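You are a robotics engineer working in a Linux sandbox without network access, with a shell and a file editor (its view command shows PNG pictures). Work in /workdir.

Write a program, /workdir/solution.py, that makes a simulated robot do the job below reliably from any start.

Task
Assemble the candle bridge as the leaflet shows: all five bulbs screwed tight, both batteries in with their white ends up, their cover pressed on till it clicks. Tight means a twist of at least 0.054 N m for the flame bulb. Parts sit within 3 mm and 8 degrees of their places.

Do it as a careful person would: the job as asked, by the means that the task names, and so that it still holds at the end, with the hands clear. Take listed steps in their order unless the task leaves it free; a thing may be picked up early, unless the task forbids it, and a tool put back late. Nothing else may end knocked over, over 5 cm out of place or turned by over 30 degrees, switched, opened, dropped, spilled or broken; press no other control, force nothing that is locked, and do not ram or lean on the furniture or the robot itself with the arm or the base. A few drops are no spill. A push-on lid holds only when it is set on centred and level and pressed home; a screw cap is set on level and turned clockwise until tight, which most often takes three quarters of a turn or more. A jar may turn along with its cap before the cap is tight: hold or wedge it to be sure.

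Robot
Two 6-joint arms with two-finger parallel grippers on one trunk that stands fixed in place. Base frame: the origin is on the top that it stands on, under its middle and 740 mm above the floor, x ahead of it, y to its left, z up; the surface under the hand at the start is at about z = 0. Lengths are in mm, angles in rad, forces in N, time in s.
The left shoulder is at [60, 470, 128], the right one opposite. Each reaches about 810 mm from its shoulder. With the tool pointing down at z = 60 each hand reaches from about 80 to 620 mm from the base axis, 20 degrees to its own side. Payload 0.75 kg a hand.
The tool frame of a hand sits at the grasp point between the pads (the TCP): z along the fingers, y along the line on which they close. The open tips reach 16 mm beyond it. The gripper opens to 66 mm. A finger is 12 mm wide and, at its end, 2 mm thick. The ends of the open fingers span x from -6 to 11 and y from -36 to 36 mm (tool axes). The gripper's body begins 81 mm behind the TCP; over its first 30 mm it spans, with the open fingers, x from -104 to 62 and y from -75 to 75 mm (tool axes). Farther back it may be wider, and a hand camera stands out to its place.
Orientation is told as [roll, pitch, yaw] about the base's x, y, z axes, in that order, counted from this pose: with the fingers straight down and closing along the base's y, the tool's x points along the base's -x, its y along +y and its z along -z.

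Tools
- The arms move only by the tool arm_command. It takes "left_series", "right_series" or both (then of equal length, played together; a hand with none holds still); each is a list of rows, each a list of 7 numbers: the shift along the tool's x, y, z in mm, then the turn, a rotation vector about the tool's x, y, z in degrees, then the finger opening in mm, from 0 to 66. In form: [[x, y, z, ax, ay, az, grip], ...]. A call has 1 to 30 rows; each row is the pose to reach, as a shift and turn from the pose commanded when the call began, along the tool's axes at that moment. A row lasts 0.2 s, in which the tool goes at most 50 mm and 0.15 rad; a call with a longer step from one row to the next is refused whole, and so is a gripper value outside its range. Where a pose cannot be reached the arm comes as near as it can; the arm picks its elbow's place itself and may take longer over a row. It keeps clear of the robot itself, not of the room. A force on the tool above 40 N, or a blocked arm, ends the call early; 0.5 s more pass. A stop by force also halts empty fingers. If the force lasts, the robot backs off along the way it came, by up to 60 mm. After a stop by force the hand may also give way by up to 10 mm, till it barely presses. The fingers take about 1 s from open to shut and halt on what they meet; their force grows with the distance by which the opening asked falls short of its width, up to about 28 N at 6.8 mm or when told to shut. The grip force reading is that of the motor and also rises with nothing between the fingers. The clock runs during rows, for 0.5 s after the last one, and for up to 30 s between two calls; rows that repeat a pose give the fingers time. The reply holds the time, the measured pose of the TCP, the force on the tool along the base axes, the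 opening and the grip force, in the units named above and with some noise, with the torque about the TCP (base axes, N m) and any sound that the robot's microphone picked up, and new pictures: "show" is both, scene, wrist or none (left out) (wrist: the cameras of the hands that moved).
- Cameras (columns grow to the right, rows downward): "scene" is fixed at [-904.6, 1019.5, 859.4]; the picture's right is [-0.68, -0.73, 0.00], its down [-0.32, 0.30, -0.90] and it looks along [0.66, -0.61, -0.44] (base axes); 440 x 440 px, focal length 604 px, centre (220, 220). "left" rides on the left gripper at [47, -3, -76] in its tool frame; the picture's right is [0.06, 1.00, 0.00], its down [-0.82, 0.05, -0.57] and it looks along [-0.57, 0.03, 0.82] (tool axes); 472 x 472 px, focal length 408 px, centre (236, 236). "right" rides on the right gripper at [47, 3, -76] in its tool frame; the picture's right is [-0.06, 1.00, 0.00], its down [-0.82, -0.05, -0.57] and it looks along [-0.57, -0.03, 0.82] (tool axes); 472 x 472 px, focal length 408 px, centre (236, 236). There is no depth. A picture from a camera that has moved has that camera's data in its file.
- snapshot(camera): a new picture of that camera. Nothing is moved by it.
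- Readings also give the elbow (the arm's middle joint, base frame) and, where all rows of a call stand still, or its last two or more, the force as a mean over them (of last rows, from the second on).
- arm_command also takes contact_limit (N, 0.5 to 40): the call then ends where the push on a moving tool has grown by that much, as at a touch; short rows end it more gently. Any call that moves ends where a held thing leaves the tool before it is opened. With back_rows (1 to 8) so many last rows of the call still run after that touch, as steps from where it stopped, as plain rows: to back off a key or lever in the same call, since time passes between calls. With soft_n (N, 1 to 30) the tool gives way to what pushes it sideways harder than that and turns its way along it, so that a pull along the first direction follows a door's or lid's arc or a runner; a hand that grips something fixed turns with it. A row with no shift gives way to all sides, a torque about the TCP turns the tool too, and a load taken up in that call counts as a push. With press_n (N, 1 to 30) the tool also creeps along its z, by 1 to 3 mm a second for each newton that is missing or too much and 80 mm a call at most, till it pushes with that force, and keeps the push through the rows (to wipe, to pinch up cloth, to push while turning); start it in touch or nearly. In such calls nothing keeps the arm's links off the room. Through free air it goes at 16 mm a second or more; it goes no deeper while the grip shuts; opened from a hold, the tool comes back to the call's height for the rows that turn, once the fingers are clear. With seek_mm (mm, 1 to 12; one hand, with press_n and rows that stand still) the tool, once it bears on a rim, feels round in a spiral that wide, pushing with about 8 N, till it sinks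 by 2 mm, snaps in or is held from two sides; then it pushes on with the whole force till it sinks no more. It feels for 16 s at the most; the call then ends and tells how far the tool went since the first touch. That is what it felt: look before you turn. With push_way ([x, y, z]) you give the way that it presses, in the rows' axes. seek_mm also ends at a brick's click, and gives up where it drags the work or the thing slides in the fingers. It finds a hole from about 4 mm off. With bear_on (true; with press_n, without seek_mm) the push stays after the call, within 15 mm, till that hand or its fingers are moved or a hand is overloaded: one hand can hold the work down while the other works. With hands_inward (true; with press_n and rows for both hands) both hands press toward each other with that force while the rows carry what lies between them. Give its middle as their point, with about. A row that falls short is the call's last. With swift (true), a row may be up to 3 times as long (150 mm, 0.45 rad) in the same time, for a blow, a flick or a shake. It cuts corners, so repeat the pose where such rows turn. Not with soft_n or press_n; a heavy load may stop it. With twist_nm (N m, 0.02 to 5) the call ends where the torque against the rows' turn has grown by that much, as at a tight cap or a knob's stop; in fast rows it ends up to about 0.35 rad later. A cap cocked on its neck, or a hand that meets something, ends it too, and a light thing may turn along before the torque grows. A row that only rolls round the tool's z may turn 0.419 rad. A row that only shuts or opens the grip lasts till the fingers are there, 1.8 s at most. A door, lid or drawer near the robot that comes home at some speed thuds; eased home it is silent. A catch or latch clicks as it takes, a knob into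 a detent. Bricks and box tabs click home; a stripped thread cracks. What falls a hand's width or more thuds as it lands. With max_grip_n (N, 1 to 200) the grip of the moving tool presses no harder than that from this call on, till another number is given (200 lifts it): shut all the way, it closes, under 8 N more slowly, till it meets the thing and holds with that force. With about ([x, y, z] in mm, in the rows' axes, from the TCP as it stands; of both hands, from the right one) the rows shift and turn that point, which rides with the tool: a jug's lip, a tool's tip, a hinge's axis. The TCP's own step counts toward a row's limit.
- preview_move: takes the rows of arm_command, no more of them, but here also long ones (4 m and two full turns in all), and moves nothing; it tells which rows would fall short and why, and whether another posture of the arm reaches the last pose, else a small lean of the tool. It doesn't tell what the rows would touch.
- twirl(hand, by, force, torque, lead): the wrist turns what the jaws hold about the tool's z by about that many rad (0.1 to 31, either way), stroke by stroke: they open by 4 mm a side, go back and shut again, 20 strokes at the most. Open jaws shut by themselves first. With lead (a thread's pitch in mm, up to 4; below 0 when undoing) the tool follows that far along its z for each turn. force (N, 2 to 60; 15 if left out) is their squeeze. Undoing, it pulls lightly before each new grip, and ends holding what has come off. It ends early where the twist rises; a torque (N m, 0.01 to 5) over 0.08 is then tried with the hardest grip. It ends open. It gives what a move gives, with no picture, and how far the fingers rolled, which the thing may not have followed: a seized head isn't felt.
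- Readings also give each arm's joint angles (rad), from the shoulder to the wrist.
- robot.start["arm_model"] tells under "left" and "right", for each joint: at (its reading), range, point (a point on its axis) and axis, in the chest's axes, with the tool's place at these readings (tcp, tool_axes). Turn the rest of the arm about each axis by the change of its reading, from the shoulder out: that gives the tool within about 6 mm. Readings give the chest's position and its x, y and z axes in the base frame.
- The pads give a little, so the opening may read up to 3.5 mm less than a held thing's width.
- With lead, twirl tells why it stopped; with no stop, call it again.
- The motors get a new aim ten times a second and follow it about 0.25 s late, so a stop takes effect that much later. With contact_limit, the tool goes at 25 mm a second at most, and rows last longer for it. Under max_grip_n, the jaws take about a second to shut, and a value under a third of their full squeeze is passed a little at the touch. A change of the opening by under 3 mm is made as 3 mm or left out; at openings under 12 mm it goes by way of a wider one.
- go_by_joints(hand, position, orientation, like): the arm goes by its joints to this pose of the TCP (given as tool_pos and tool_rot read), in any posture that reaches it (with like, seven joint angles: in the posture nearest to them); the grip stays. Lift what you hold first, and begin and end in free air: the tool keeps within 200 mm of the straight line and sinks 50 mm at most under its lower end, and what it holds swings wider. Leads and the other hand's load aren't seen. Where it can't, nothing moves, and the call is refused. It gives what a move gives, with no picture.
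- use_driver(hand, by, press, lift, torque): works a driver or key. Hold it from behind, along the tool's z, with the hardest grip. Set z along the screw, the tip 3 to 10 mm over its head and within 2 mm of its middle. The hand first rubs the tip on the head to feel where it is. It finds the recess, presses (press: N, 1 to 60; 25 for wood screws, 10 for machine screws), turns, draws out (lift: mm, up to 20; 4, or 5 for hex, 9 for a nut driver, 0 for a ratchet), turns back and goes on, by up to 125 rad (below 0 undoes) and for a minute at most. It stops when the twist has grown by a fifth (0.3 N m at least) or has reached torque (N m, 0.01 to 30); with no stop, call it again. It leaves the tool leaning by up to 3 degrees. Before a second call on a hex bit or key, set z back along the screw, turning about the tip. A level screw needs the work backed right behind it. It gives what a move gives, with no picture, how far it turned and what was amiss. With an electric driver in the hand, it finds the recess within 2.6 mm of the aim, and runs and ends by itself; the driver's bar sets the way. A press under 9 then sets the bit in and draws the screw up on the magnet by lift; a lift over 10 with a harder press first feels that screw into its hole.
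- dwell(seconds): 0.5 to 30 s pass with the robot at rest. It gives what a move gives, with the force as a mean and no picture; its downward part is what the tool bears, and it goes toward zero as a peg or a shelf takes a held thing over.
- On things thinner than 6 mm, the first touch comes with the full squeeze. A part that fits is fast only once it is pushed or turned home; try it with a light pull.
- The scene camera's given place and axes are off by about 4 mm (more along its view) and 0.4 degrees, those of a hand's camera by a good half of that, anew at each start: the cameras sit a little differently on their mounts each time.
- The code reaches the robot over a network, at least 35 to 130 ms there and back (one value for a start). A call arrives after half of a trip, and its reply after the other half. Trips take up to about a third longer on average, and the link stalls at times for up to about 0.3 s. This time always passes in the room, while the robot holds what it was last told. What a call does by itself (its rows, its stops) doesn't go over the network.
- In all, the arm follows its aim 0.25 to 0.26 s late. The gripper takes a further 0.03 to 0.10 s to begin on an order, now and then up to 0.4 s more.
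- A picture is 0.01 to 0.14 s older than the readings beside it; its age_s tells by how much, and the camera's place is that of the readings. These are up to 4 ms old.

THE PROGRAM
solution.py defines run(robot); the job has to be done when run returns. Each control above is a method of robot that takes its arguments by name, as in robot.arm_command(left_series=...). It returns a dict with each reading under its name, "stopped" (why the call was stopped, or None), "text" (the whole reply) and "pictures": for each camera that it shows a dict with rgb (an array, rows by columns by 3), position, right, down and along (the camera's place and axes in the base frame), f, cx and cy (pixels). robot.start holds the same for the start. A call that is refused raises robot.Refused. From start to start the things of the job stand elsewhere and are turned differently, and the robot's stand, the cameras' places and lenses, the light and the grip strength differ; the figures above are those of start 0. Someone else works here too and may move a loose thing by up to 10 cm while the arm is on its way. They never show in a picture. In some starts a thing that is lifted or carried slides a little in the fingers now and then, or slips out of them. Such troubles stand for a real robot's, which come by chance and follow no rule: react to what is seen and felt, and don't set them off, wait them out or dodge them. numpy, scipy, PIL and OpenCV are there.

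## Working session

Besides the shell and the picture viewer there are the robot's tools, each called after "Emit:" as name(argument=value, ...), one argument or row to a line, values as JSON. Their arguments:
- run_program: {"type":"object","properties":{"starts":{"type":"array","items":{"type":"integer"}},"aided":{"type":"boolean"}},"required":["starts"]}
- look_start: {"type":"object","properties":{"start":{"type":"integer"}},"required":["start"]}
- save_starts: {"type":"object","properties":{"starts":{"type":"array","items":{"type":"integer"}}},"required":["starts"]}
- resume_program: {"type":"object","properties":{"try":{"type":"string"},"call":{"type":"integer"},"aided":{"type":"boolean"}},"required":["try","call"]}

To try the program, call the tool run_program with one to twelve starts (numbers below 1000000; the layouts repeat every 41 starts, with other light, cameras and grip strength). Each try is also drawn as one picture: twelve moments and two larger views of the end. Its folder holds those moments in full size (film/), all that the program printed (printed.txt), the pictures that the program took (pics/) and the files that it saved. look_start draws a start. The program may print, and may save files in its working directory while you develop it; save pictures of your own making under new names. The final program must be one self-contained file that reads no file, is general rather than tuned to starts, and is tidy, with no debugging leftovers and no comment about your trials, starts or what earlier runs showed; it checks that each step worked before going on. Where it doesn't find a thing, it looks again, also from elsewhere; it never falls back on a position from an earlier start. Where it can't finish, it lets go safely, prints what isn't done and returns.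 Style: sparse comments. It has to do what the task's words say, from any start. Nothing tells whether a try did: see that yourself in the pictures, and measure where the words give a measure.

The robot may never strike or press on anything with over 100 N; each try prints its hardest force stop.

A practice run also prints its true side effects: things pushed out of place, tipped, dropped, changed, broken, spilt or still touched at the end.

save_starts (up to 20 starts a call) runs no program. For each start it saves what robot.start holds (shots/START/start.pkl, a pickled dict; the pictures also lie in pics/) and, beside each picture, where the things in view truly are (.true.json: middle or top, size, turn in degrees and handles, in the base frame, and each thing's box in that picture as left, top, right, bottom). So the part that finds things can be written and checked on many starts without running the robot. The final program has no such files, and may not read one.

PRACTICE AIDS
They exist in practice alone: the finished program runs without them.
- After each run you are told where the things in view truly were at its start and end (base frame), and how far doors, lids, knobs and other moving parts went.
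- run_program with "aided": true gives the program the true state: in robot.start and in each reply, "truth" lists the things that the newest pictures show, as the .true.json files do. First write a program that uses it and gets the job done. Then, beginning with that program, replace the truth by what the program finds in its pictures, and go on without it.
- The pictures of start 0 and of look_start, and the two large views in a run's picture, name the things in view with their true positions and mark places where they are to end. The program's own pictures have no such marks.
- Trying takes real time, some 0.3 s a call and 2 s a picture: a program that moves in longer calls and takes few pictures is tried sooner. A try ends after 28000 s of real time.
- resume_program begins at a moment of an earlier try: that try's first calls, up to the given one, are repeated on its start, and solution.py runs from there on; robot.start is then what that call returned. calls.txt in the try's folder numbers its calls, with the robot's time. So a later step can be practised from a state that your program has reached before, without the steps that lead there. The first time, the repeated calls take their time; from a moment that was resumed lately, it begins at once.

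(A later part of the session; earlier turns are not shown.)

```bash
cd /workdir; cat src/c_vision.py src/e_xfind.py
```

```text
# ------------------------------------------------------------------ vision

#PALETTE
PALETTE = [
    ('table', 1.50, (-.14, .14, 5.02), (.035, .029, .333), (-.010, -.012, .032)),
    ('wood', .32, (.21, -.32, 4.65), (.037, .042, .270), (-.026, .021, -.011)),
    ('wood', 1.18, (.19, -.29, 5.27), (.034, .037, .205), (-.013, -.034, .027)),
    ('rack', .47, (.33, -.38, 4.46), (.056, .057, .330), (-.066, -.077, .055)),
    ('rack', .53, (.27, -.30, 5.08), (.046, .055, .225), (-.039, -.084, .005)),
    ('red', .29, (.90, .12, 4.52), (.149, .071, .231), (.006, .041, -.061)),
    ('red', .39, (1.15, .07, 5.22), (.129, .035, .213), (.010, .017, .032)),
    ('red', .33, (.91, .08, 5.09), (.403, .038, .253), (.024, -.237, .038)),
    ('white', .46, (.01, -.00, 5.44), (.027, .027, .207), (-.006, -.016, -.004)),
    ('white', .42, (.08, -.10, 5.04), (.046, .044, .238), (-.046, -.047, .041)),
    ('white', .13, (.02, -.02, 4.97), (.040, .038, .260), (-.025, .049, .003)),
    ('green', .39, (-.39, -.27, 4.24), (.117, .081, .245), (.003, .015, -.004)),
    ('green', .61, (-.49, -.27, 4.76), (.144, .040, .225), (.073, .103, .058)),
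    ('orange', .50, (.21, -.75, 4.82), (.177, .077, .304), (-.222, .307, .023)),
    ('blue', .45, (-.20, .40, 4.51), (.130, .055, .318), (-.083, -.090, .039)),
    ('blue', .34, (-.56, .58, 4.85), (.149, .035, .347), (-.040, -.106, -.110)),
    ('blue', .21, (.09, .10, 4.46), (.073, .078, .351), (-.115, .046, -.040)),
    ('yellow', .88, (.20, -.52, 5.21), (.051, .044, .234), (-.033, -.101, .009)),
    ('yellow', .12, (.15, -.39, 4.98), (.063, .072, .305), (-.059, -.122, .014)),
    ('brass', 1.00, (.34, -.81, 4.83), (.134, .129, .234), (-.022, -.020, .022)),
    ('dark', .54, (.00, .06, 4.36), (.043, .037, .327), (-.033, -.140, .090)),
    ('dark', .46, (.26, .09, 3.87), (.270, .039, .274), (-.007, -.062, .017)),
    ('post', 1.00, (.12, -.09, 3.94), (.157, .042, .238), (.001, .022, .037)),
    ('metal', .50, (.07, -.08, 4.72), (.086, .050, .348), (-.104, -.097, -.003)),
    ('finger', 1.00, (.04, .02, 3.63), (.062, .050, .304), (-.033, .033, .008)),
]
#END
COLOURS = sorted({row[0] for row in PALETTE})


class Picture:
    """A picture from a hand's camera, with the likelihood of each colour at each pixel."""

    def __init__(self, arm, data):
        self.arm, self.q, self.width = arm, arm.q.copy(), arm.width
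        self.rgb = np.asarray(data['rgb'], np.float32)
        self.size, self.f = len(self.rgb), float(data['f'])
        self.centre = np.array([data['cx'], data['cy']], float) - .5
        logs = np.log(cv2.GaussianBlur(self.rgb, (0, 0), .9) + 6)
        self.tone = np.dstack([logs[..., 0] - logs[..., 1], logs[..., 2] - logs[..., 1], logs.max(2)])
        tone = self.tone.reshape(-1, 3)
        odds = {name: 0 for name in COLOURS}
        for name, weight, mean, spread, skew in PALETTE:
            L = np.diag(spread) + np.array([[0, 0, 0], [skew[0], 0, 0], [skew[1], skew[2], 0]])
            d = (tone - np.float32(mean)) @ np.linalg.inv(L).T.astype(np.float32)
            odds[name] += (1 + np.einsum('ij,ij->i', d, d) / 8) ** -5.5 * np.float32(weight / np.prod(spread))
        best = np.max(list(odds.values()), axis=0)
        self.odds = {name: np.uint8(255 * v / best + .5).reshape(self.size, -1) for name, v in odds.items()}
        hand = fingers_body(self.width) + [(P, 'finger') for P in pair(KNUCKLE, self.width)]
        self.hidden = self.mask(moved(inv(arm.mount), hand), 4 if arm.calibrated else 12)

    @property
    def camera(self):
        return self.arm.tool_at(self.q) @ self.arm.mount

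    def like(self, name):
        return self.odds[name] / np.float32(255)

    def project(self, X):
        return X[..., :2] / X[..., 2:] * self.f + self.centre

    def sees(self, P):
        """The pixels of these points, and which of them are in view."""
        X = apply(inv(self.camera), P)
        uv = self.project(np.concatenate([X[..., :2], np.maximum(X[..., 2:], 1)], -1))
        return uv, ((uv > 0) & (uv < self.size - 1)).all(-1) & ~pick(self.hidden, uv)

    def ground(self, uv, z):
        """Where the rays through these pixels meet the level z."""
        camera = self.camera
        uv = (np.asarray(uv, float) - self.centre) / self.f
        rays = np.concatenate([uv, np.ones_like(uv[..., :1])], -1) @ camera[:3, :3].T
        return camera[:3, 3] + rays * (z - camera[2, 3]) / np.minimum(rays[..., 2:], -.05)

    def paint(self, solids):
        """Label map and outlines of solids that are given in the camera's frame."""
        labels = np.zeros((self.size, self.size), np.uint8)
        outlines = []
        for k, (X, _) in enumerate(solids, 1):
            front = X[:, 2] > 12
            if not front.all():
                A, B = X[front][:, None], X[~front][None]
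                X = np.vstack([X[front], (A + (B - A) * (A[..., 2:] - 12) / (A - B)[..., 2:]).reshape(-1, 3)])
            uv = self.project(X)
            if len(uv) < 3 or (uv.max(0) < 0).any() or (uv.min(0) > self.size).any():
                continue
            hull = cv2.convexHull(uv.astype(np.float32), returnPoints=False).ravel()
            cv2.fillConvexPoly(labels, np.int32(np.round(uv[hull] * 16)), k, 8, 4)
            outlines.append((k, uv[hull], X[hull]))
        return labels, outlines

    def mask(self, solids, margin=0):
        area = np.uint8(self.paint(solids)[0] > 0)
        return cv2.dilate(area, np.ones((2 * margin + 1,) * 2, np.uint8)) > 0

    def contour(self, solids, hidden, step):
        """Visible points of the solids' outlines: place in space, pixel, normal, own and neighbouring label."""
        labels, outlines = self.paint(solids)
        labels[hidden] = 255
        rows = [np.zeros((0, 9))]
        for k, uv, X in outlines:
            d, Y = np.roll(uv, -1, 0) - uv, np.roll(X, -1, 0)
            length = norm(d) + 1e-9
            ends = np.r_[0, np.cumsum(length)]
            at = np.arange(step / 2, ends[-1], step)
            e = np.searchsorted(ends, at) - 1
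            s = (at - ends[e]) / length[e]
            u = uv[e] + d[e] * s[:, None]
            seen = ((u > 5) & (u < self.size - 6)).all(1)
            e, s, u = e[seen], s[seen], u[seen]
            n = np.c_[d[e, 1], -d[e, 0]] / length[e, None]
            s = s / Y[e, 2] / (s / Y[e, 2] + (1 - s) / X[e, 2])
            inner, outer, beyond = (pick(labels, u + w * n) for w in (-1.5, 2, 4))
            seen = (inner == k) & (outer < k) & (beyond != 255)
            rows.append(np.c_[X[e] + (Y[e] - X[e]) * s[:, None], u, n, inner, outer][seen])
        rows = np.vstack(rows)
        names = np.array(['any'] + [colour for _, colour in solids])
        own, other = names[rows[:, 7].astype(int)], names[rows[:, 8].astype(int)]
        keep = own != other
        return rows[keep, :3], rows[keep, 3:5], rows[keep, 5:7], own[keep], other[keep]

    def edges(self, u, n, own, other, reach):
        """How far along each normal the fitting edge lies, and how clear it is."""
        ts = np.arange(-reach - 2, reach + 2.1, .5)
        grid = np.float32(u[:, None] + n[:, None] * ts[:, None])
        side = np.float32(n[:, None, ::-1] * [1.2, -1.2])
        line = sum(sample(self.rgb, grid + w * side) for w in (-1, 0, 1)) / 3
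        slope = norm(line[:, 2:] - line[:, :-2])[:, 3:-3]
        contrast = norm(line[:, 7:-1] - line[:, 1:-7]) / (norm(line[:, 4:-4]) + 60)
        inside, outside = np.full((2,) + slope.shape, .7, np.float32)
        for name in set(own) & set(COLOURS):
            like = sample(self.odds[name], grid[own == name]) / 255
            inside[own == name], outside[own == name] = like[:, :-8], 1 - .8 * like[:, 8:]
        for name in set(other) & set(COLOURS):
            outside[other == name] = sample(self.odds[name], grid[other == name])[:, 8:] / 255
        ts = ts[4:-4]
        clear = np.minimum(contrast / .15, 1) * (.25 + .75 * inside) * (.25 + .75 * outside)
        peak = np.zeros(slope.shape, bool)
        peak[:, 1:-1] = (slope[:, 1:-1] >= slope[:, 2:]) & (slope[:, 1:-1] > slope[:, :-2])
        k = np.clip((peak * clear * np.sqrt(slope) * np.exp(-.5 * (ts / reach) ** 2)).argmax(1), 1, len(ts) - 2)
        i = np.arange(len(k))
        before, top, after = slope[i, k - 1], slope[i, k], slope[i, k + 1]
        shift = ts[k] + np.clip(.25 * (before - after) / np.minimum(before - 2 * top + after, -1e-3), -.5, .5)
        return shift, clear[i, k] * peak[i, k]


def pick(image, uv):
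    ij = np.clip(np.round(uv).astype(int), 0, len(image) - 1)
    return image[ij[..., 1], ij[..., 0]]


def sample(image, grid):
    return cv2.remap(image, grid[..., 0], grid[..., 1], cv2.INTER_LINEAR, borderMode=cv2.BORDER_REPLICATE)


def seen_from(camera, body, T):
    """The solids of a body at pose T, in the camera's frame."""
    local = inv(camera) @ T
    return moved(local, body(inv(local)[:3, 3]))


class Fit:
    """The pose at which a body's outlines lie on the edges of some pictures.

    A view is (picture, camera pose, hidden pixels). Spread says how far the pose may be from the prior.
    """

    def __init__(self, body, T, views, spread, reaches=(12, 9, 6, 4, 2.5, 2.5), prior=None, step=3.):
        prior = T if prior is None else prior
        stiffness = np.diag(1 / np.square(spread))
        for reach in reaches:
            marks = []
            for picture, camera, hidden in views:
                X, u, n, own, other = picture.contour(seen_from(camera, body, T), hidden, step)
                if len(u):
                    shift, clear = picture.edges(u, n, own, other, reach)
                    marks.append((picture, camera, apply(inv(T) @ camera, X), u + n * shift[:, None], n, clear))
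            self.pose, self.count, self.score, self.information = T, 0, 0., np.zeros((6, 6))
            if not marks:
                return
            clear = np.concatenate([mark[-1] for mark in marks])
            for _ in range(4):
                r, J = (np.concatenate(v) for v in zip(*[self.errors(T, *mark[:-1]) for mark in marks]))
                weight = clear / (1 + (r / (reach / 4)) ** 2) / max(reach / 4, 1) ** 2
                information = J.T @ (J * weight[:, None])
                d = -np.linalg.solve(information + stiffness, J.T @ (weight * r) + stiffness @ difference(T, prior))
                T = pose(T[:3, 3] + d[:3], rot(d[3:]) @ T[:3, :3])
        self.pose, self.count, self.information = T, len(r), information
        self.score = np.mean(np.minimum(clear / .3, 1) * np.exp(-.5 * (r / .9) ** 2))

    @staticmethod
    def errors(T, picture, camera, P, u, n):
        arms = P @ T[:3, :3].T
        X = apply(inv(camera), arms + T[:3, 3])
        g = np.c_[n, -(n * X[:, :2]).sum(1) / X[:, 2]] * picture.f / X[:, 2:] @ camera[:3, :3].T
        return ((picture.project(X) - u) * n).sum(1), np.c_[g, np.cross(arms, g)]


def best_fit(body, T, views, spread, shifts, reaches=(9, 6, 4, 3, 3)):
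    """The best of the fits that begin at these shifts from T."""
    best = None
    for shift in shifts:
        fit = Fit(body, shifted(T, shift), views, spread, reaches, T)
        if best is None or fit.score > best.score:
            best = fit
        if best.score > .85:
            break
    return best


def view_of(picture):
    return picture, picture.camera, picture.hidden


def match_bridge(picture, body, T, turns):
    """Coarse poses of the bridge, best first: for each turn its red outline is slid onto the red pixels."""
    camera, free = picture.camera, ~picture.hidden
    red = (picture.like('red') > .5) & free
    count, blobs, stats, _ = cv2.connectedComponentsWithStats(cv2.morphologyEx(np.uint8(red), cv2.MORPH_CLOSE, np.ones((5, 5))))
    if count < 2 or stats[1:, 4].max() < 4000:
        return []
    red &= np.isin(blobs, 1 + np.flatnonzero(stats[1:, 4] > stats[1:, 4].max() / 4))
    middle = lambda area: picture.ground(np.argwhere(area[::3, ::3])[:, ::-1] * 3, 25).mean(0)
    goal, found = middle(red), []
    for turn in turns:
        guess = pose(goal * [1, 1, 0], rz(turn)) if T is None else pose(T[:3, 3], rz(turn) @ T[:3, :3])
        for _ in range(4):
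            solids = seen_from(camera, body, guess)
            labels = picture.paint(solids)[0]
            names = np.array(['any'] + [colour for _, colour in solids])
            area = (names == 'red')[labels] & free
            if area.sum() < 500:
                break
            guess = shifted(guess, 1.2 * (goal - middle(area)))
        else:
            marks = sum(picture.like(name)[(names == name)[labels] & free].sum() for name in ('white', 'dark', 'brass'))
            found.append((((area & red).sum() + marks) / (area | red).sum(), guess))
    return [guess for _, guess in sorted(found, key=lambda item: -item[0])]


def find_on_ground(pictures, colours, xs, ys, centres):
    """The pose of the rectangle xs by ys that best covers these colours on the table, among the allowed centres."""
    cell = 5.
    grid = np.dstack(np.meshgrid(np.arange(-100, 850, cell), np.arange(-700, 700, cell), [4.], indexing='ij'))
    total, count = np.zeros((2,) + grid.shape[:2], np.float32)
    for picture in pictures:
        uv, seen = picture.sees(grid)
        total += seen * (pick(np.max([picture.like(name) for name in colours], 0), uv) - .5)
        count += seen
    votes = total / (count + .3)
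    x, y = np.meshgrid(*[np.arange(-260, 261, cell)] * 2, indexing='ij')
    best = (-np.inf, None)
    for yaw in np.arange(-30, 31, 1.5) * DEG:
        u, v = x * np.cos(yaw) + y * np.sin(yaw), y * np.cos(yaw) - x * np.sin(yaw)
        out = np.maximum(np.maximum(xs[0] - u, u - xs[1]), np.maximum(ys[0] - v, v - ys[1]))
        kernel = np.float32(out < 0) - np.float32((out >= 0) & (out < 25) & (u < xs[1]))
        score = np.where(centres(grid), cv2.filter2D(votes, -1, kernel, borderType=cv2.BORDER_CONSTANT), -np.inf)
        if score.max() > best[0]:
            best = (score.max(), pose(grid.reshape(-1, 3)[score.argmax()] * [1, 1, 0], rz(yaw)))
    return best[1]


# ----------------------------------------------------------- finding parts

def cover_of(picture, world, without=None, nearer=np.inf, margin=2):
    """The pixels that known things take up, counting only those nearer than this."""
    camera = picture.camera
    solids = moved(inv(camera), TRUNK)
    if world.leaflet is not None and nearer == np.inf:
        solids += moved(inv(camera) @ world.leaflet, LEAFLET)
    if norm(world.bridge[:3, 3] - camera[:3, 3]) < nearer + 100:
        solids += seen_from(camera, bridge_body, world.bridge)
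    for part, T in world.placed(without):
        if norm(T[:3, 3] - camera[:3, 3]) < nearer:
            solids += moved(inv(camera) @ T, part.solids)
    return picture.hidden | picture.mask(solids, margin)


def filling(picture, body, T, hidden):
    """How well the colours inside a body's outline agree with it, and over how many pixels."""
    solids = seen_from(picture.camera, body, T)
    labels = picture.paint(solids)[0] * ~hidden
    likes = np.concatenate([[]] + [picture.like(name)[labels == k] for k, (_, name) in enumerate(solids, 1) if name in picture.odds])
    return likes.sum(), len(likes)


def rest(world, part, at, R):
    """The pose in which a part that is turned by R rests at this place."""
    return pose((at[0], at[1], world.floor(np.array([at]))[0] - (part.points @ R[2]).min()), R)


def level(world, part, T):
    """The nearest pose in which the part stands or lies flat."""
    axis = T[:3, 2]
    flat = UP * np.sign(axis[2]) if abs(axis[2]) > .7 else unit(axis * [1, 1, 0])
    return rest(world, part, T[:3, 3], swing(axis, flat) @ T[:3, :3])


def postures(part, way):
    """The turns in which a part may lie about if it looks long in this direction."""
    turns = [rz(way)]
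    if part is COVER:
        turns += [rz(way) @ rot(a * EX) for a in (PI / 2, -PI / 2, PI)]
    else:
        turns += [rz(way) @ ry(a) for a in ((PI / 2,) if part.reversible else (PI / 2, -PI / 2))]
    return turns + [ry(PI)] * (part is BATTERY)


def patches(picture, part, hidden):
    """Pixel lists of the unexplained patches that have this part's colour and about its size."""
    area = cv2.morphologyEx(np.uint8((picture.odds[part.mark] > 200) & ~hidden), cv2.MORPH_OPEN, np.ones((4, 4)))
    count, blobs = cv2.connectedComponents(cv2.morphologyEx(area, cv2.MORPH_CLOSE, np.ones((3, 3))))
    for k in range(1, count):
        uv = np.argwhere(blobs == k)[:, ::-1]
        at = picture.ground(uv.mean(0), 20)
        depth = apply(inv(picture.camera), at)[2]
        size = len(uv) * (depth / picture.f) ** 2 / (4 * part.reach * max(part.half, part.radius))
        if .15 < size < 2.6 and -60 < at[0] < 640 and abs(at[1]) < 585 and depth < 520:
            yield uv


def guesses_at(picture, world, part, uv):
    P = picture.ground(uv[::3], part.radius)
    way = heading(np.linalg.eigh(np.cov(P[:, :2].T))[1][:, 1])
    for R in postures(part, way):
        middle = np.vstack([Q for Q, name in part.solids if name == part.mark]).mean(0) @ R.T
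        T = rest(world, part, P.mean(0), R)
        for _ in range(2):
            T = rest(world, part, picture.ground(uv.mean(0), T[2, 3] + middle[2]) - middle, R)
        yield T


def locate(world, part, T, pictures, without=None, reaches=(10, 7, 4, 2.5, 2.5), loose=1.):
    """Fit a resting part to the nearest pictures that show it. The score covers outline and colour."""
    views = []
    for picture in sorted(pictures, key=lambda p: norm(p.camera[:3, 3] - T[:3, 3])):
        uv, seen = picture.sees(T[:3, 3])
        if seen and len(views) < 5:
            hidden = cover_of(picture, world, without, norm(picture.camera[:3, 3] - T[:3, 3]))
            if not pick(hidden, uv):
                views.append((picture, picture.camera, hidden))
    flat = level(world, part, T)
    fits = [Fit(part.body, flat, views, [6 * loose, 6 * loose, 1.2] + [.005 if abs(flat[2, 2]) > .99 else .04] * 2 + [.2], reaches)]
    if part in (COLLAR, COVER):
        fits.append(Fit(part.body, T, views, [6 * loose, 6 * loose, 4, .2, .2, .2], reaches))
        fits[-1].score -= .04
    fit = max(fits, key=lambda f: f.score)
    fills = np.array([filling(picture, part.body, fit.pose, hidden) for picture, _, hidden in views] + [(0, 1)]).sum(0)
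    fit.score *= min(fills[0] / fills[1] / .8, 1)
    fit.views = [picture for picture, _, _ in views if filling(picture, part.body, fit.pose, picture.hidden)[0] > 50]
    return fit


def discover(world, pictures, parts=PARTS, fresh=None):
    """Add the parts that these pictures show and that are not known yet."""
    for least in (.62, .45):
        for picture in pictures if fresh is None else fresh:
            hidden = cover_of(picture, world, margin=5)
            for part in parts:
                for uv in patches(picture, part, hidden):
                    fits = [locate(world, part, T, pictures) for T in guesses_at(picture, world, part, uv)]
                    fit = max(fits, key=lambda f: f.score)
                    clash = any(norm(T[:3, 3] - fit.pose[:3, 3]) < .8 * min(part.radius, part.half) + .8 * min(other.radius, other.half)
                                for other, T in world.placed())
                    if fit.score > least and fit.count > 30 and not clash:
                        world.things.append(Thing(part, fit.pose, fit.score, fit.views))
```

```bash
cd /workdir; cat src/e_zplan.py src/f_survey.py
```

```text
# --------------------------------------------------------- choosing grasps

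# Where along its axis a part is held, and how far the fingertips reach past that point.
HOLDS = {BATTERY: ((18, 6), (17, 4), (15, 2.3)), COVER: ((4, 9), (2, 5)), COLLAR: ((0, 4.2), (0, 2.5)),
         SLEEVE: ((12, 11), (10, 5.5), (6, 3)), BULB: ((-2, 9), (-2, 4), (-1, 2.3))}
SQUEEZE = {BATTERY: 20, COVER: 28, COLLAR: 20, SLEEVE: 14, BULB: 16}
LEANS = np.array([0, 10, 20, 30, 38, 45, 52, 70, 90, 135]) * DEG
SPINS = np.arange(24) * 15 * DEG
STANDOFF = 55.


class Grasp:
    """A way to hold a part, but for the spin about the part's axis."""

    def __init__(self, part, lean, hold, lengthwise=False):
        self.lean = lean
        height, depth = HOLDS[part][hold]
        self.width = 2 * (part.reach if lengthwise else part.radius)
        self.spins = SPINS if part.round else np.array([0, PI]) + lengthwise * PI / 2
        R = hand_turn(0, lean)
        self.pose = pose(UP * height * (abs(lean) < 1.3) - R @ [0 if part is BULB and not lean else PAD_X, 0, TIP - depth], R)
        self.cost = 3 * abs(lean) + .6 * hold + .5 * lengthwise

    def at(self, spin):
        return pose(R=rz(spin)) @ self.pose

    def opening(self, slack):
        return min(self.width + slack, 66)


@functools.cache
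def grasps(part):
    found = [Grasp(part, lean, hold, lengthwise) for lean in np.r_[LEANS, -LEANS[1:]]
             for hold in range(len(HOLDS[part])) for lengthwise in {False, not part.round}]
    return sorted(found, key=lambda grasp: grasp.cost)


def backed(T, distance):
    return shifted(T, -distance * T[:3, 2])


def strain(arm, T):
    """How awkward a pose is for the arm."""
    q = arm.joints_for(T)
    if q is None:
        return np.inf
    margin = np.minimum(q - LIMITS[:, 0], LIMITS[:, 1] - q)
    if margin.min() < .05:
        return np.inf
    return 12 * (np.maximum([.2, .2, .75, .3, .3, .4] - margin, 0) ** 2).sum() + .15 * abs(q[5]) + .3 * abs(q[3])


class Site:
    """A place where a part is taken up or put down. Rates the hand's poses there."""

    def __init__(self, world, arm, T, without=None, rise=None):
        self.world, self.arm, self.pose, self.rise = world, arm, T, rise
        cloud = world.obstacles(without)
        self.cloud = cloud[norm(cloud - T[:3, 3]) < 340]
        self.gauges, self.rated = {}, {}

    def gauge(self, opening):
        if opening not in self.gauges:
            self.gauges[opening] = Gauge(self.world, self.cloud, opening)
        return self.gauges[opening]

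    def rate(self, T, opening, limit):
        if T[2, 2] > -.53 or abs(T[2, 1]) > .55:
            return np.inf
        if self.rise is None:
            way = [backed(T, 20), backed(T, STANDOFF), raised(T, 25)]
        else:
            way = [raised(T, self.rise / 2), raised(T, self.rise)]
        gauge, cost, gap = self.gauge(opening), 0, 40
        for P in [T] + way:
            cost = max(cost, strain(self.arm, P))
            if cost + 9 / gap >= limit or (P is T and gauge.height(T) < 1.2):
                return np.inf
            gap = min(gap, gauge.gap(P))
            if gap < 1.2:
                return np.inf
        return cost + 9 / gap

    def best(self, grasp):
        """Cost, spin and finger opening of the best use of this grasp here."""
        if grasp not in self.rated:
            best = (np.inf, None, None)
            for slack, extra in ((14, 0), (7, 1.)) if self.rise is None else ((6, 0),):
                for spin in grasp.spins:
                    cost = extra + self.rate(self.pose @ grasp.at(spin), grasp.opening(slack), best[0] - extra)
                    if cost < best[0]:
                        best = (cost, spin, grasp.opening(slack))
            self.rated[grasp] = best
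        return self.rated[grasp]


def framings(part, T):
    """The equivalent poses of a part from which its grasps are reckoned."""
    R = T[:3, :3]
    if part.round and abs(R[2, 2]) < .95:
        x = unit(UP - R[2, 2] * R[:, 2])
        R = np.c_[x, np.cross(R[:, 2], x), R[:, 2]]
    turns = [R, R @ ry(PI)] if part.reversible else [R]
    return [pose(T[:3, 3], R) for R in turns if R[2, 2] > -.5 or not part.reversible]


class Plan:
    """One arm's way to take a part from where it is to a goal."""

    def __init__(self, cost=np.inf, arm=None, start=None, grasp=None, spin=None, opening=None, goal=None):
        self.cost, self.arm, self.start, self.grasp = cost, arm, start, grasp
        self.spin, self.opening, self.goal = spin, opening, goal


def plan_transfer(world, thing, targets, start=None):
    best = Plan()
    for target in targets:
        for T in framings(thing.part, thing.pose if start is None else start):
            source = Site(world, target.arm, T, thing)
            for grasp in grasps(thing.part):
                if grasp.cost < best.cost and grasp.cost + source.best(grasp)[0] < best.cost:
                    cost, spin, opening = source.best(grasp)
                    cost += grasp.cost + target.best(grasp)[0]
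                    if cost < best.cost:
                        best = Plan(cost, target.arm, T, grasp, spin, opening, target.pose)
    return best


# ------------------------------------------------------- moving the bridge

BRIDGE_LOAD = [PLATE[0][0], np.vstack([P for P, _ in STEPS]), np.vstack([P for P, _ in HOLDER]),
               np.vstack([P for k in range(5) for P, _ in post(k, STEP_TOP[k])])]


def stands(bridge):
    """Poses of the bridge in which both hands reach all of its places, the best first."""
    found = []
    for x, y, turn, flip in itertools.product((255, 245, 268, 232, 282), (-40, -25, -55, -10, -70, 5, -85), (15, 5, 25, -5, 35), (0, PI)):
        T = pose((x, y, 0), rz(turn * DEG + flip)) @ pose((0, -POST_Y, 0))
        posts = apply(T, np.c_[POST_X, np.full(5, POST_Y), np.zeros(5)])
        far = [norm(posts[:, :2] - (60, side)).max() for side in (470, -470)]
        cost = max(far[0] - 560, 0) / 10 + max(far[1] - 535, 0) / 4 + max(160 - norm(posts).min(), 0) / 4
        found.append((cost + .6 * abs(wrap(heading(T[:, 0]) - heading(bridge[:, 0]))) + norm(T[:3, 3] - bridge[:3, 3]) / 200, T))
    return [T for _, T in sorted(found, key=lambda item: item[0])]


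def bridge_grips():
    for lean, step in ((0, 2), (.12, 2), (-.12, 2), (.24, 2), (-.24, 2)):
        for yaw in (0, PI):
            R = hand_turn(yaw, lean)
            yield pose((POST_X[step], POST_Y, STEP_TOP[step] - 5) - R @ [PAD_X, 0, 0], R)


def plan_haul(world, arms):
    """Arm, grip and way of the bridge to a good stand, as low over the table as the things round it allow."""
    cloud, start = world.obstacles(bridge=False), world.bridge
    hull = Gauge(world, cloud[norm(cloud - (280, 0, 0)) < 420], None, BRIDGE_LOAD)
    hand = Gauge(world, cloud, 66)
    around = Gauge(world, world.obstacles(), 66)
    holds = [(arm, G) for G in bridge_grips() for arm in sorted(arms, key=lambda a: norm(a.chain.shoulder - start[:3, 3]))
             if max(strain(arm, raised(start @ G, z)) for z in (0, 30)) < np.inf and min(around.gap(raised(start @ G, z)) for z in (0, 40, 80)) > 2]
    tight = min(hull.gap(raised(start, 5)), 7) - 1

    def way(goal, height, via):
        turn = wrap(heading(goal[:, 0]) - heading(start[:, 0]))
        middle = (start[:3, 3] + goal[:3, 3]) / 2 if via is None else np.r_[via, 0]
        keys = [np.r_[start[:2, 3], height, 0], np.r_[middle[:2], height, turn / 2 * (via is None)],
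                np.r_[middle[:2], height, turn / (1 + (via is None))], np.r_[goal[:2, 3], height, turn]]
        keys = [np.r_[start[:3, 3], 0]] + keys
        points = [a + (b - a) * s for a, b in zip(keys, keys[1:])
                  for s in np.linspace(0, 1, int(max(norm((b - a)[:3]) / 12, abs(b - a)[3] / .07)) + 2)[1:] if abs(b - a).max() > 1e-6]
        return [pose(p[:3], rz(p[3]) @ start[:3, :3]) for p in points]

    goals = [T for T in stands(start) if hull.gap(T) > 8 and not world.floor(apply(T, BRIDGE_LOAD[0]), 6).any()
             and all(hull.gap(T, apply(P, part.points)) > 30 for part, P in world.placed())][:12]
    for height in (6, 16, 32, 50, 72):
        for goal, via in itertools.product(goals, (None, (265, -30), (265, 30), (240, -20), (290, -20), (265, -70))):
            path = way(goal, height, via)
            if all(hull.gap(T) > tight and hull.height(T) > 2 for T in path if T[2, 3] >= height):
                for arm, G in holds:
                    joints = [arm.joints_for(T @ G) for T in path + [raised(goal, 90)]]
                    if (all(q is not None for q in joints) and abs(np.diff(joints, axis=0)).max() < .6
                            and min(hand.gap(T @ G) for T in path) > 8):
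                        return arm, G, path, goal
    raise Trouble('there is no way to move the bridge')
# ------------------------------------------------------------------ survey

class Surveyor:
    """Moves the hands about in free air and finds out where things are."""

    def __init__(self, robot):
        self.robot, self.world = robot, World()
        self.arms = [Arm(robot, side) for side in ('left', 'right')]

    def gauge(self, arm, opening=None, without=None):
        load = [] if arm.held is None else [apply(arm.hold, arm.held.part.points)]
        return Gauge(self.world, self.world.obstacles(without), arm.width if opening is None else opening, load)

    def travel(self, arm, q, **options):
        if not arm.follow(arm.paced(plan_route(arm, q, self.gauge(arm))), **options):
            raise Trouble('stopped on the way: %s' % arm.reply['stopped'])

    def park(self, arm):
        q = arm.joints_for(pose((270, -arm.chain.sign * 370, 230), hand_turn(0)))
        if abs(q - arm.q).max() > .1:
            self.travel(arm, q)

    def take_turn(self, arm):
        for other in self.arms:
            if other is not arm:
                self.park(other)

    def look(self, arm, target, distance, *way, **options):
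        self.take_turn(arm)
        self.travel(arm, plan_view(arm, self.gauge(arm), np.array(target, float), distance, *way, **options), rest=1, show='wrist')
        return arm.picture()

    def sight_bridge(self, picture):
        """The bridge's pose in the camera's frame, or None."""
        guesses = match_bridge(picture, self.world.body, None, np.arange(24) * 15 * DEG)[:5]
        if self.world.bridge is not None:
            guesses = match_bridge(picture, self.world.body, self.world.bridge, (0, -.1, .1))[:1] + guesses
        for guess in guesses:
            fit = Fit(self.world.body, guess, [view_of(picture)], [40, 40, 20, .1, .1, .3], (20, 16, 12, 9, 6, 4, 2.5, 2.5), step=4)
            if fit.score > .68 and fit.count > 150:
                return inv(picture.camera) @ fit.pose
        return None

    def search_bridge(self, arm):
        for x, y in ((280, -15), (340, 70), (340, -100), (200, 70), (200, -100), (420, 0)):
            picture = self.look(arm, (x, y, 30), 380, 0, .1, margin=40)
            seen = self.sight_bridge(picture)
            if seen is not None:
                return picture, seen
        raise Trouble('the bridge was not found')

    def calibrate(self):
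        """Look at the bridge from many sides with each hand. Gives the pictures."""
        for _ in range(3):
            sightings, fingers = [], {}
            for arm in self.arms:
                sightings.append(self.search_bridge(arm))
                fingers[arm] = fit_fingers([sightings[-1][0]])
                self.world.bridge = calibrate(sightings, fingers)[0]
                for way in ((300, -1.6, .3, .15), (260, -.9, -.35, -.1), (320, -.3, .55, .1), (250, .3, .1, -.2),
                            (300, .9, -.35, .15), (280, 1.6, .4, -.1)):
                    picture = self.look(arm, apply(self.world.bridge, (0, 0, 50)), *way, margin=30)
                    seen = self.sight_bridge(picture)
                    if seen is not None:
                        sightings.append((picture, seen))
                        self.world.bridge = calibrate(sightings, fingers)[0]
                fingers[arm] = fit_fingers([picture for picture, _ in sightings if picture.arm is arm])
                arm.calibrated = True
            self.world.bridge, worst = calibrate(sightings, fingers)
            log('calibration', len(sightings), worst, [f.score for f in fingers.values()], self.world.bridge[:2, 3])
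            if worst < 8 and len(sightings) >= 11:
                return [picture for picture, _ in sightings]
        raise Trouble('the views of the bridge do not agree')

    def sweep(self, arm, yaw=0.):
        """Pictures of all of this arm's side of the table."""
        places = ((130, 170), (300, 170), (480, 200), (520, 400), (350, 340), (330, 480), (190, 370))
        return [self.look(arm, (x, -arm.chain.sign * y, 10), 310, yaw, .15, margin=35) for x, y in places]

    def find_furniture(self, pictures):
        def refine(solids, T):
            return Fit(lambda eye: solids, T, [view_of(p) for p in pictures if norm(p.camera[:3, 3] - T[:3, 3]) < 500],
                       [5, 5, .01, 1e-4, 1e-4, .03], (16, 12, 9, 6, 4, 3), step=6).pose

        boards = []
        for sign, extras in ((1, PEGS), (-1, RACKS)):
            T = find_on_ground(pictures, ('wood', 'rack'), (-BOARD_X, BOARD_X), (-BOARD_Y, BOARD_Y), lambda P: P[..., 1] * sign > 0)
            boards.append((refine([SLAB] + extras, T), extras))
        T = find_on_ground(pictures, ('white', 'red', 'dark'), (0, 90), (-210, 210), lambda P: (abs(P[..., 0] - 490) < 130) & (abs(P[..., 1]) < 200))
        self.world.furnish(boards, refine(LEAFLET, T))
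```

```bash
cd /workdir; cat src/g_handle.py src/rec.py src/x_one.py; cat sub.py montage.py ld.py
```

```text
# ---------------------------------------------------------------- handling

class Handler(Surveyor):
    """Picks parts up and puts them down."""

    def check(self, picture):
        """Forget the things that this picture no longer shows, and add the new ones."""
        world = self.world
        for thing in list(world.things):
            if picture.sees(apply(thing.pose, thing.part.points[::7]))[1].mean() > .7:
                hidden = cover_of(picture, world, thing, norm(picture.camera[:3, 3] - thing.at)) | self.load_mask(picture)
                total, count = filling(picture, thing.part.body, thing.pose, hidden)
                if count > 300 and total < .3 * count:
                    log('  gone', thing.part.name, thing.at, total / count)
                    world.things.remove(thing)
        known = len(world.things)
        discover(world, [picture])
        for thing in world.things[known:]:
            log('  new', thing.part.name, thing.at, thing.score)

    @staticmethod
    def load_mask(picture):
        arm = picture.arm
        return picture.mask([] if arm.held is None else moved(inv(arm.mount) @ arm.hold, arm.held.part.solids), 5)

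    def refit_bridge(self, picture):
        """Update the bridge's pose from a near view."""
        world = self.world
        view = (picture, picture.camera, picture.hidden | self.load_mask(picture))
        flat = pose(world.bridge[:3, 3] * [1, 1, 0], rz(heading(world.bridge[:, 0])))
        fit = Fit(world.body, world.bridge, [view], [6, 6, .5, .002, .002, .05], (16, 12, 8, 5, 3, 3), flat, 4)
        log('    bridge %.2f' % fit.score, fit.count, difference(fit.pose, world.bridge) * [1, 1, 1, 57, 57, 57])
        if fit.score < .4 or fit.count < 60:
            raise Trouble('the bridge is not where it was')
        world.bridge = fit.pose

    def refit_load(self, picture):
        """Update the pose of the part in the hand."""
        arm = picture.arm
        fit = best_fit(arm.held.part.body, arm.hold, [(picture, arm.mount, picture.hidden)], [3, .7, 1.5, .02, .1, .02],
                       [(0, 0, 0), (-1.5, 0, -1), (1.5, 0, 1), (0, 0, 4), (-4, 0, 0), (4, 0, 0), (0, 0, -4)])
        log('    load %.2f' % fit.score, fit.count, difference(fit.pose, arm.hold) * [1, 1, 1, 57, 57, 57])
        if fit.score < .3:
            raise Trouble('the part has shifted in the hand')
        arm.hold = fit.pose

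    def pick(self, thing, plan):
        arm, world, part = plan.arm, self.world, thing.part
        G = plan.grasp.at(plan.spin)
        thing.pose = plan.start
        self.take_turn(arm)
        arm.opening = 66.
        self.travel(arm, arm.joints_for(backed(thing.pose @ G, STANDOFF)), rest=1, show='wrist')
        picture = arm.picture()
        self.check(picture)
        fit = locate(world, part, thing.pose, thing.views + [picture], thing)
        log('  pick', part.name, arm.side, thing.at, 'lean %.0f' % (plan.grasp.lean / DEG), 'cost', plan.cost, 'score', fit.score, difference(fit.pose, thing.pose) * [1, 1, 1, 57, 57, 57])
        if thing not in world.things or fit.score < .4:
            raise Trouble('the %s is not where it was' % part.name)
        thing.pose = fit.pose
        T = thing.pose @ G
        arm.opening = plan.opening
        for distance in (26, 12, 4, 0):
            arm.move(backed(T, distance), 2.5 + distance / 4)
        log('    at', difference(arm.tool, T) * [1, 1, 1, 57, 57, 57])
        arm.grip(0, SQUEEZE[part])
        arm.hold = inv(arm.tool) @ thing.pose
        arm.hold[1, 3] = 0
        log('    grip', arm.width, arm.reply[arm.side + '_finger_force'], arm.reply['stopped'])
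        if abs(arm.width + 1.2 - plan.grasp.width) > 3:
            raise Trouble('the %s was missed' % part.name)
        arm.held = thing
        world.things.remove(thing)
        arm.move(raised(arm.tool, 25), 5, 0, 0)

    def hover(self, arm, plan, slot):
        """Bring the held part over its slot, and find the tool's pose at which it will sit."""
        world = self.world
        spin = Site(world, arm, world.bridge @ slot.pose, None, slot.entry + 10).best(plan.grasp)[1]
        if spin is None:
            raise Trouble('the hand cannot get at the place')
        wish = (world.bridge @ slot.pose @ plan.grasp.at(spin))[:3, :3]

        def seat():
            goal, R = world.bridge @ slot.pose, wish @ arm.hold[:3, :3]
            R = swing(R[:, 2], goal[:3, 2]) @ R
            if not slot.part.round:
                R = goal[:3, :3] @ rz(PI * (R[:, 0] @ goal[:3, 0] < 0))
            return pose(goal[:3, 3], R) @ inv(arm.hold)

        self.travel(arm, arm.joints_for(raised(seat(), slot.entry + 10)), rest=1, show='wrist')
        picture = arm.picture()
        self.refit_load(picture)
        self.refit_bridge(picture)
        return seat()

    def insert(self, plan, slot):
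        arm = plan.arm
        T = self.hover(arm, plan, slot)
        for z in (slot.entry + 6, slot.entry + 2.5, slot.entry - 6, slot.entry / 2 - 3, -3):
            if z < arm.tool[2, 3] - T[2, 3] - 1:
                arm.move(raised(T, z), 2 if z >= slot.entry - 6 else 4, .5 * (z > slot.entry))
                log('    down', z, difference(arm.tool, raised(T, z)) * [1, 1, 1, 57, 57, 57], arm.force, *sounds(arm.reply))
                if arm.tool[2, 3] - T[2, 3] - z > 4.5:
                    break
        return T

    def release(self, plan, rise=35):
        arm = plan.arm
        arm.relax()
        arm.grip(plan.grasp.opening(6))
        arm.held = None
        arm.move(raised(arm.tool, rise), 6, show='wrist')

    def haul(self):
        world = self.world
        arm, G, path, goal = plan_haul(world, self.arms)
        log('haul', arm.side, world.bridge[:2, 3], heading(world.bridge[:, 0]) / DEG, '->', goal[:2, 3], heading(goal[:, 0]) / DEG, 'height', path[-1][2, 3])
        self.take_turn(arm)
        arm.opening = 66.
        self.travel(arm, arm.joints_for(raised(world.bridge @ G, 30)), rest=1, show='wrist')
        self.refit_bridge(arm.picture())
        T = world.bridge @ G
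        arm.move(raised(T, 12), 5)
        arm.move(T, 4)
        arm.grip(0, 200)
        log('    grip', arm.width)
        G = inv(world.bridge) @ arm.tool
        done = arm.follow([arm.joints_for(P @ G) for P in path], 0)
        log('    carried', done, difference(arm.tool, path[-1] @ G), arm.width, arm.reply['stopped'])
        arm.move(raised(goal @ G, -1), 3, 0)
        arm.grip(66)
        world.bridge = goal
        arm.move(raised(arm.tool, 88), 10, show='wrist')
        self.refit_bridge(arm.picture())


def sounds(reply):
    return [line for line in reply['text'].splitlines() if not line.startswith(('left', 'right', 'chest', 'clock', 'pic', 'truth'))]




import pickle as _pickle, time as _time, traceback as _tb
class Recorder:
    def __init__(s, robot):
        s._r = robot; s.start = robot.start; s.Refused = robot.Refused; s.log = [('start', {}, robot.start)]; s.states = {}; s.first = 0
    def __getattr__(s, name):
        def call(**kw):
            try: o = getattr(s._r, name)(**kw)
            except s.Refused as e:
                s.log.append((name, kw, str(e))); raise
            s.log.append((name, kw, o)); return o
        return call
    def save(s):
        _pickle.dump(s.log, open('log.pkl', 'wb')); _pickle.dump(s.states, open('states.pkl', 'wb'))
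np.set_printoptions(precision=2, suppress=True, linewidth=170)
def log(*a):
    with open('dbg.txt', 'a') as f:
        print(*[round(float(x), 2) if isinstance(x, (float, np.floating)) else x for x in a], file=f)
def session(robot, fn):
    robot = Recorder(robot); t = _time.time()
    try: fn(robot)
    except Exception: log(_tb.format_exc()); print(_tb.format_exc().splitlines()[-1])
    finally: robot.save(); log('real', _time.time() - t, 'cpu', _time.process_time())
def checkpoint(s, robot):
    w = s.world; n = len(robot.log) - 1 + robot.first
    st = dict(arms=[(a.errors, a.command, a.opening, a.held and PARTS.index(a.held.part), a.hold) for a in s.arms], bridge=w.bridge, boards=w.boards, leaflet=w.leaflet,
              things=[(PARTS.index(t.part), t.pose) for t in w.things], seated={SLOTS.index(k): T for k, T in w.seated.items()}, call=n)
    robot.states[n] = st; log('CHECKPOINT', n)
def restore(s, robot):
    import base64
    st = _pickle.loads(base64.b64decode(STATE)); w = s.world; robot.first = st['call']
    for a, (e, c, o, held, hold) in zip(s.arms, st['arms']):
        a.tune(e); a.calibrated = True; a.command, a.opening, a.hold = c, o, hold
        a.held = None if held is None else Thing(PARTS[held], pose())
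    w.bridge = st['bridge']; w.furnish(st['boards'], st['leaflet'])
    w.things = [Thing(PARTS[k], T) for k, T in st['things']]; w.seated = {SLOTS[k]: T for k, T in st['seated'].items()}
def run(robot): session(robot, job)
def job(robot):
    s = Handler(robot); w = s.world
    if STATE: restore(s, robot)
    else:
        pictures = s.calibrate()
        for arm in s.arms[::-1]: pictures += s.sweep(arm)
        s.find_furniture(pictures); discover(w, pictures)
        s.haul()
    for slot in [SLOTS[i] for i in (0, 1, 2, 3, 8, 13)]:
        if slot in w.seated: continue
        checkpoint(s, robot)
        targets = [Site(w, a, w.bridge @ slot.pose, None, slot.entry + 10) for a in s.arms]
        plan, thing = min(((plan_transfer(w, t, targets), t) for t in w.things if t.part is slot.part), key=lambda p: p[0].cost)
        s.pick(thing, plan); T = s.insert(plan, slot); arm = plan.arm
        if slot.part is COVER:
            q = arm.q
            for f in (8, 12, 16, 20, 24, 28, 32):
                ok = arm.send([arm.pushing(q, f)] * 3); log('press', f, difference(arm.tool, T) * [1, 1, 1, 57, 57, 57], arm.force, *sounds(arm.reply))
                if not ok or sounds(arm.reply): break
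        if slot.part is BULB:
            checkpoint(s, robot); screw(s, robot, arm, T)
        s.release(plan); w.seated[slot] = slot.pose
def screw(s, robot, arm, T):
    turned = 0; q = arm.q.copy()
    for stroke, force in enumerate((16, 16, 16, 28)):
        arm.grip(0, force)
        while q[5] < 2.5:
            q[5] += .4; turned += .4; c = arm.pushing(q, 3); arm.send([c + np.array([0, 0, 0, 0, 0, d]) for d in (-.2, 0, 0)])
            log('turn %.1f' % turned, 'z %.1f' % (arm.tool[2, 3] - T[2, 3]), 'lag %.2f' % ((q[5] - arm.q[5]) / DEG), arm.reply['right_ft_torque'][2], arm.width, *sounds(arm.reply))
        arm.relax(); arm.grip(28, show='wrist'); log([t for t in arm.reply.get('truth', []) if t['name'] == 'flame bulb' and t['centre'][2] > 80])
        q = arm.q.copy(); q[5] = -1.2; arm.follow(arm.paced([q]), 0)
def sub(f,*pairs):
    f='/workdir/src/'+f; s=open(f).read()
    for a,b in zip(pairs[::2],pairs[1::2]):
        assert a in s,(f,a); s=s.replace(a,b)
    open(f,'w').write(s)
def cut(f,a,b,new):
    f='/workdir/src/'+f; s=open(f).read(); i=s.index(a); j=s.index(b,i+1) if b else len(s)
    open(f,'w').write(s[:i]+new+s[j:])
import sys, cv2, numpy as np
def montage(paths,out,cols=4,scale=1.0,labels=None):
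    ims=[]
    for i,p in enumerate(paths):
        im=cv2.imread(p) if isinstance(p,str) else p.copy()
        im=cv2.resize(im,None,fx=scale,fy=scale,interpolation=cv2.INTER_CUBIC if scale>1 else cv2.INTER_AREA)
        if labels: cv2.putText(im,str(labels[i]),(4,16),0,0.55,(0,255,255),2)
        ims.append(im)
    h=max(i.shape[0] for i in ims); w=max(i.shape[1] for i in ims)
    rows=(len(ims)+cols-1)//cols
    M=np.zeros((rows*h,cols*w,3),np.uint8)
    for k,im in enumerate(ims):
        M[k//cols*h:k//cols*h+im.shape[0],k%cols*w:k%cols*w+im.shape[1]]=im
    cv2.imwrite(out,M)
if __name__=='__main__':
    import os
    montage(sys.argv[4:],sys.argv[1],int(sys.argv[2]),float(sys.argv[3]),[os.path.basename(p)[:-4] for p in sys.argv[4:]])
import pickle,glob,numpy as np,cv2
from montage import montage
np.set_printoptions(precision=2,suppress=True,linewidth=170)
def load(d): return pickle.load(open(d+'/log.pkl','rb'))
def shots(L):
    out=[]
    for i,(n,kw,o) in enumerate(L):
        if isinstance(o,dict):
            for h in('left','right'):
                if h in o.get('pictures',{}): out.append((i,h,o))
    return out
RUNS=['runs/010_start1']+sorted(glob.glob('runs/011_*'))
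```

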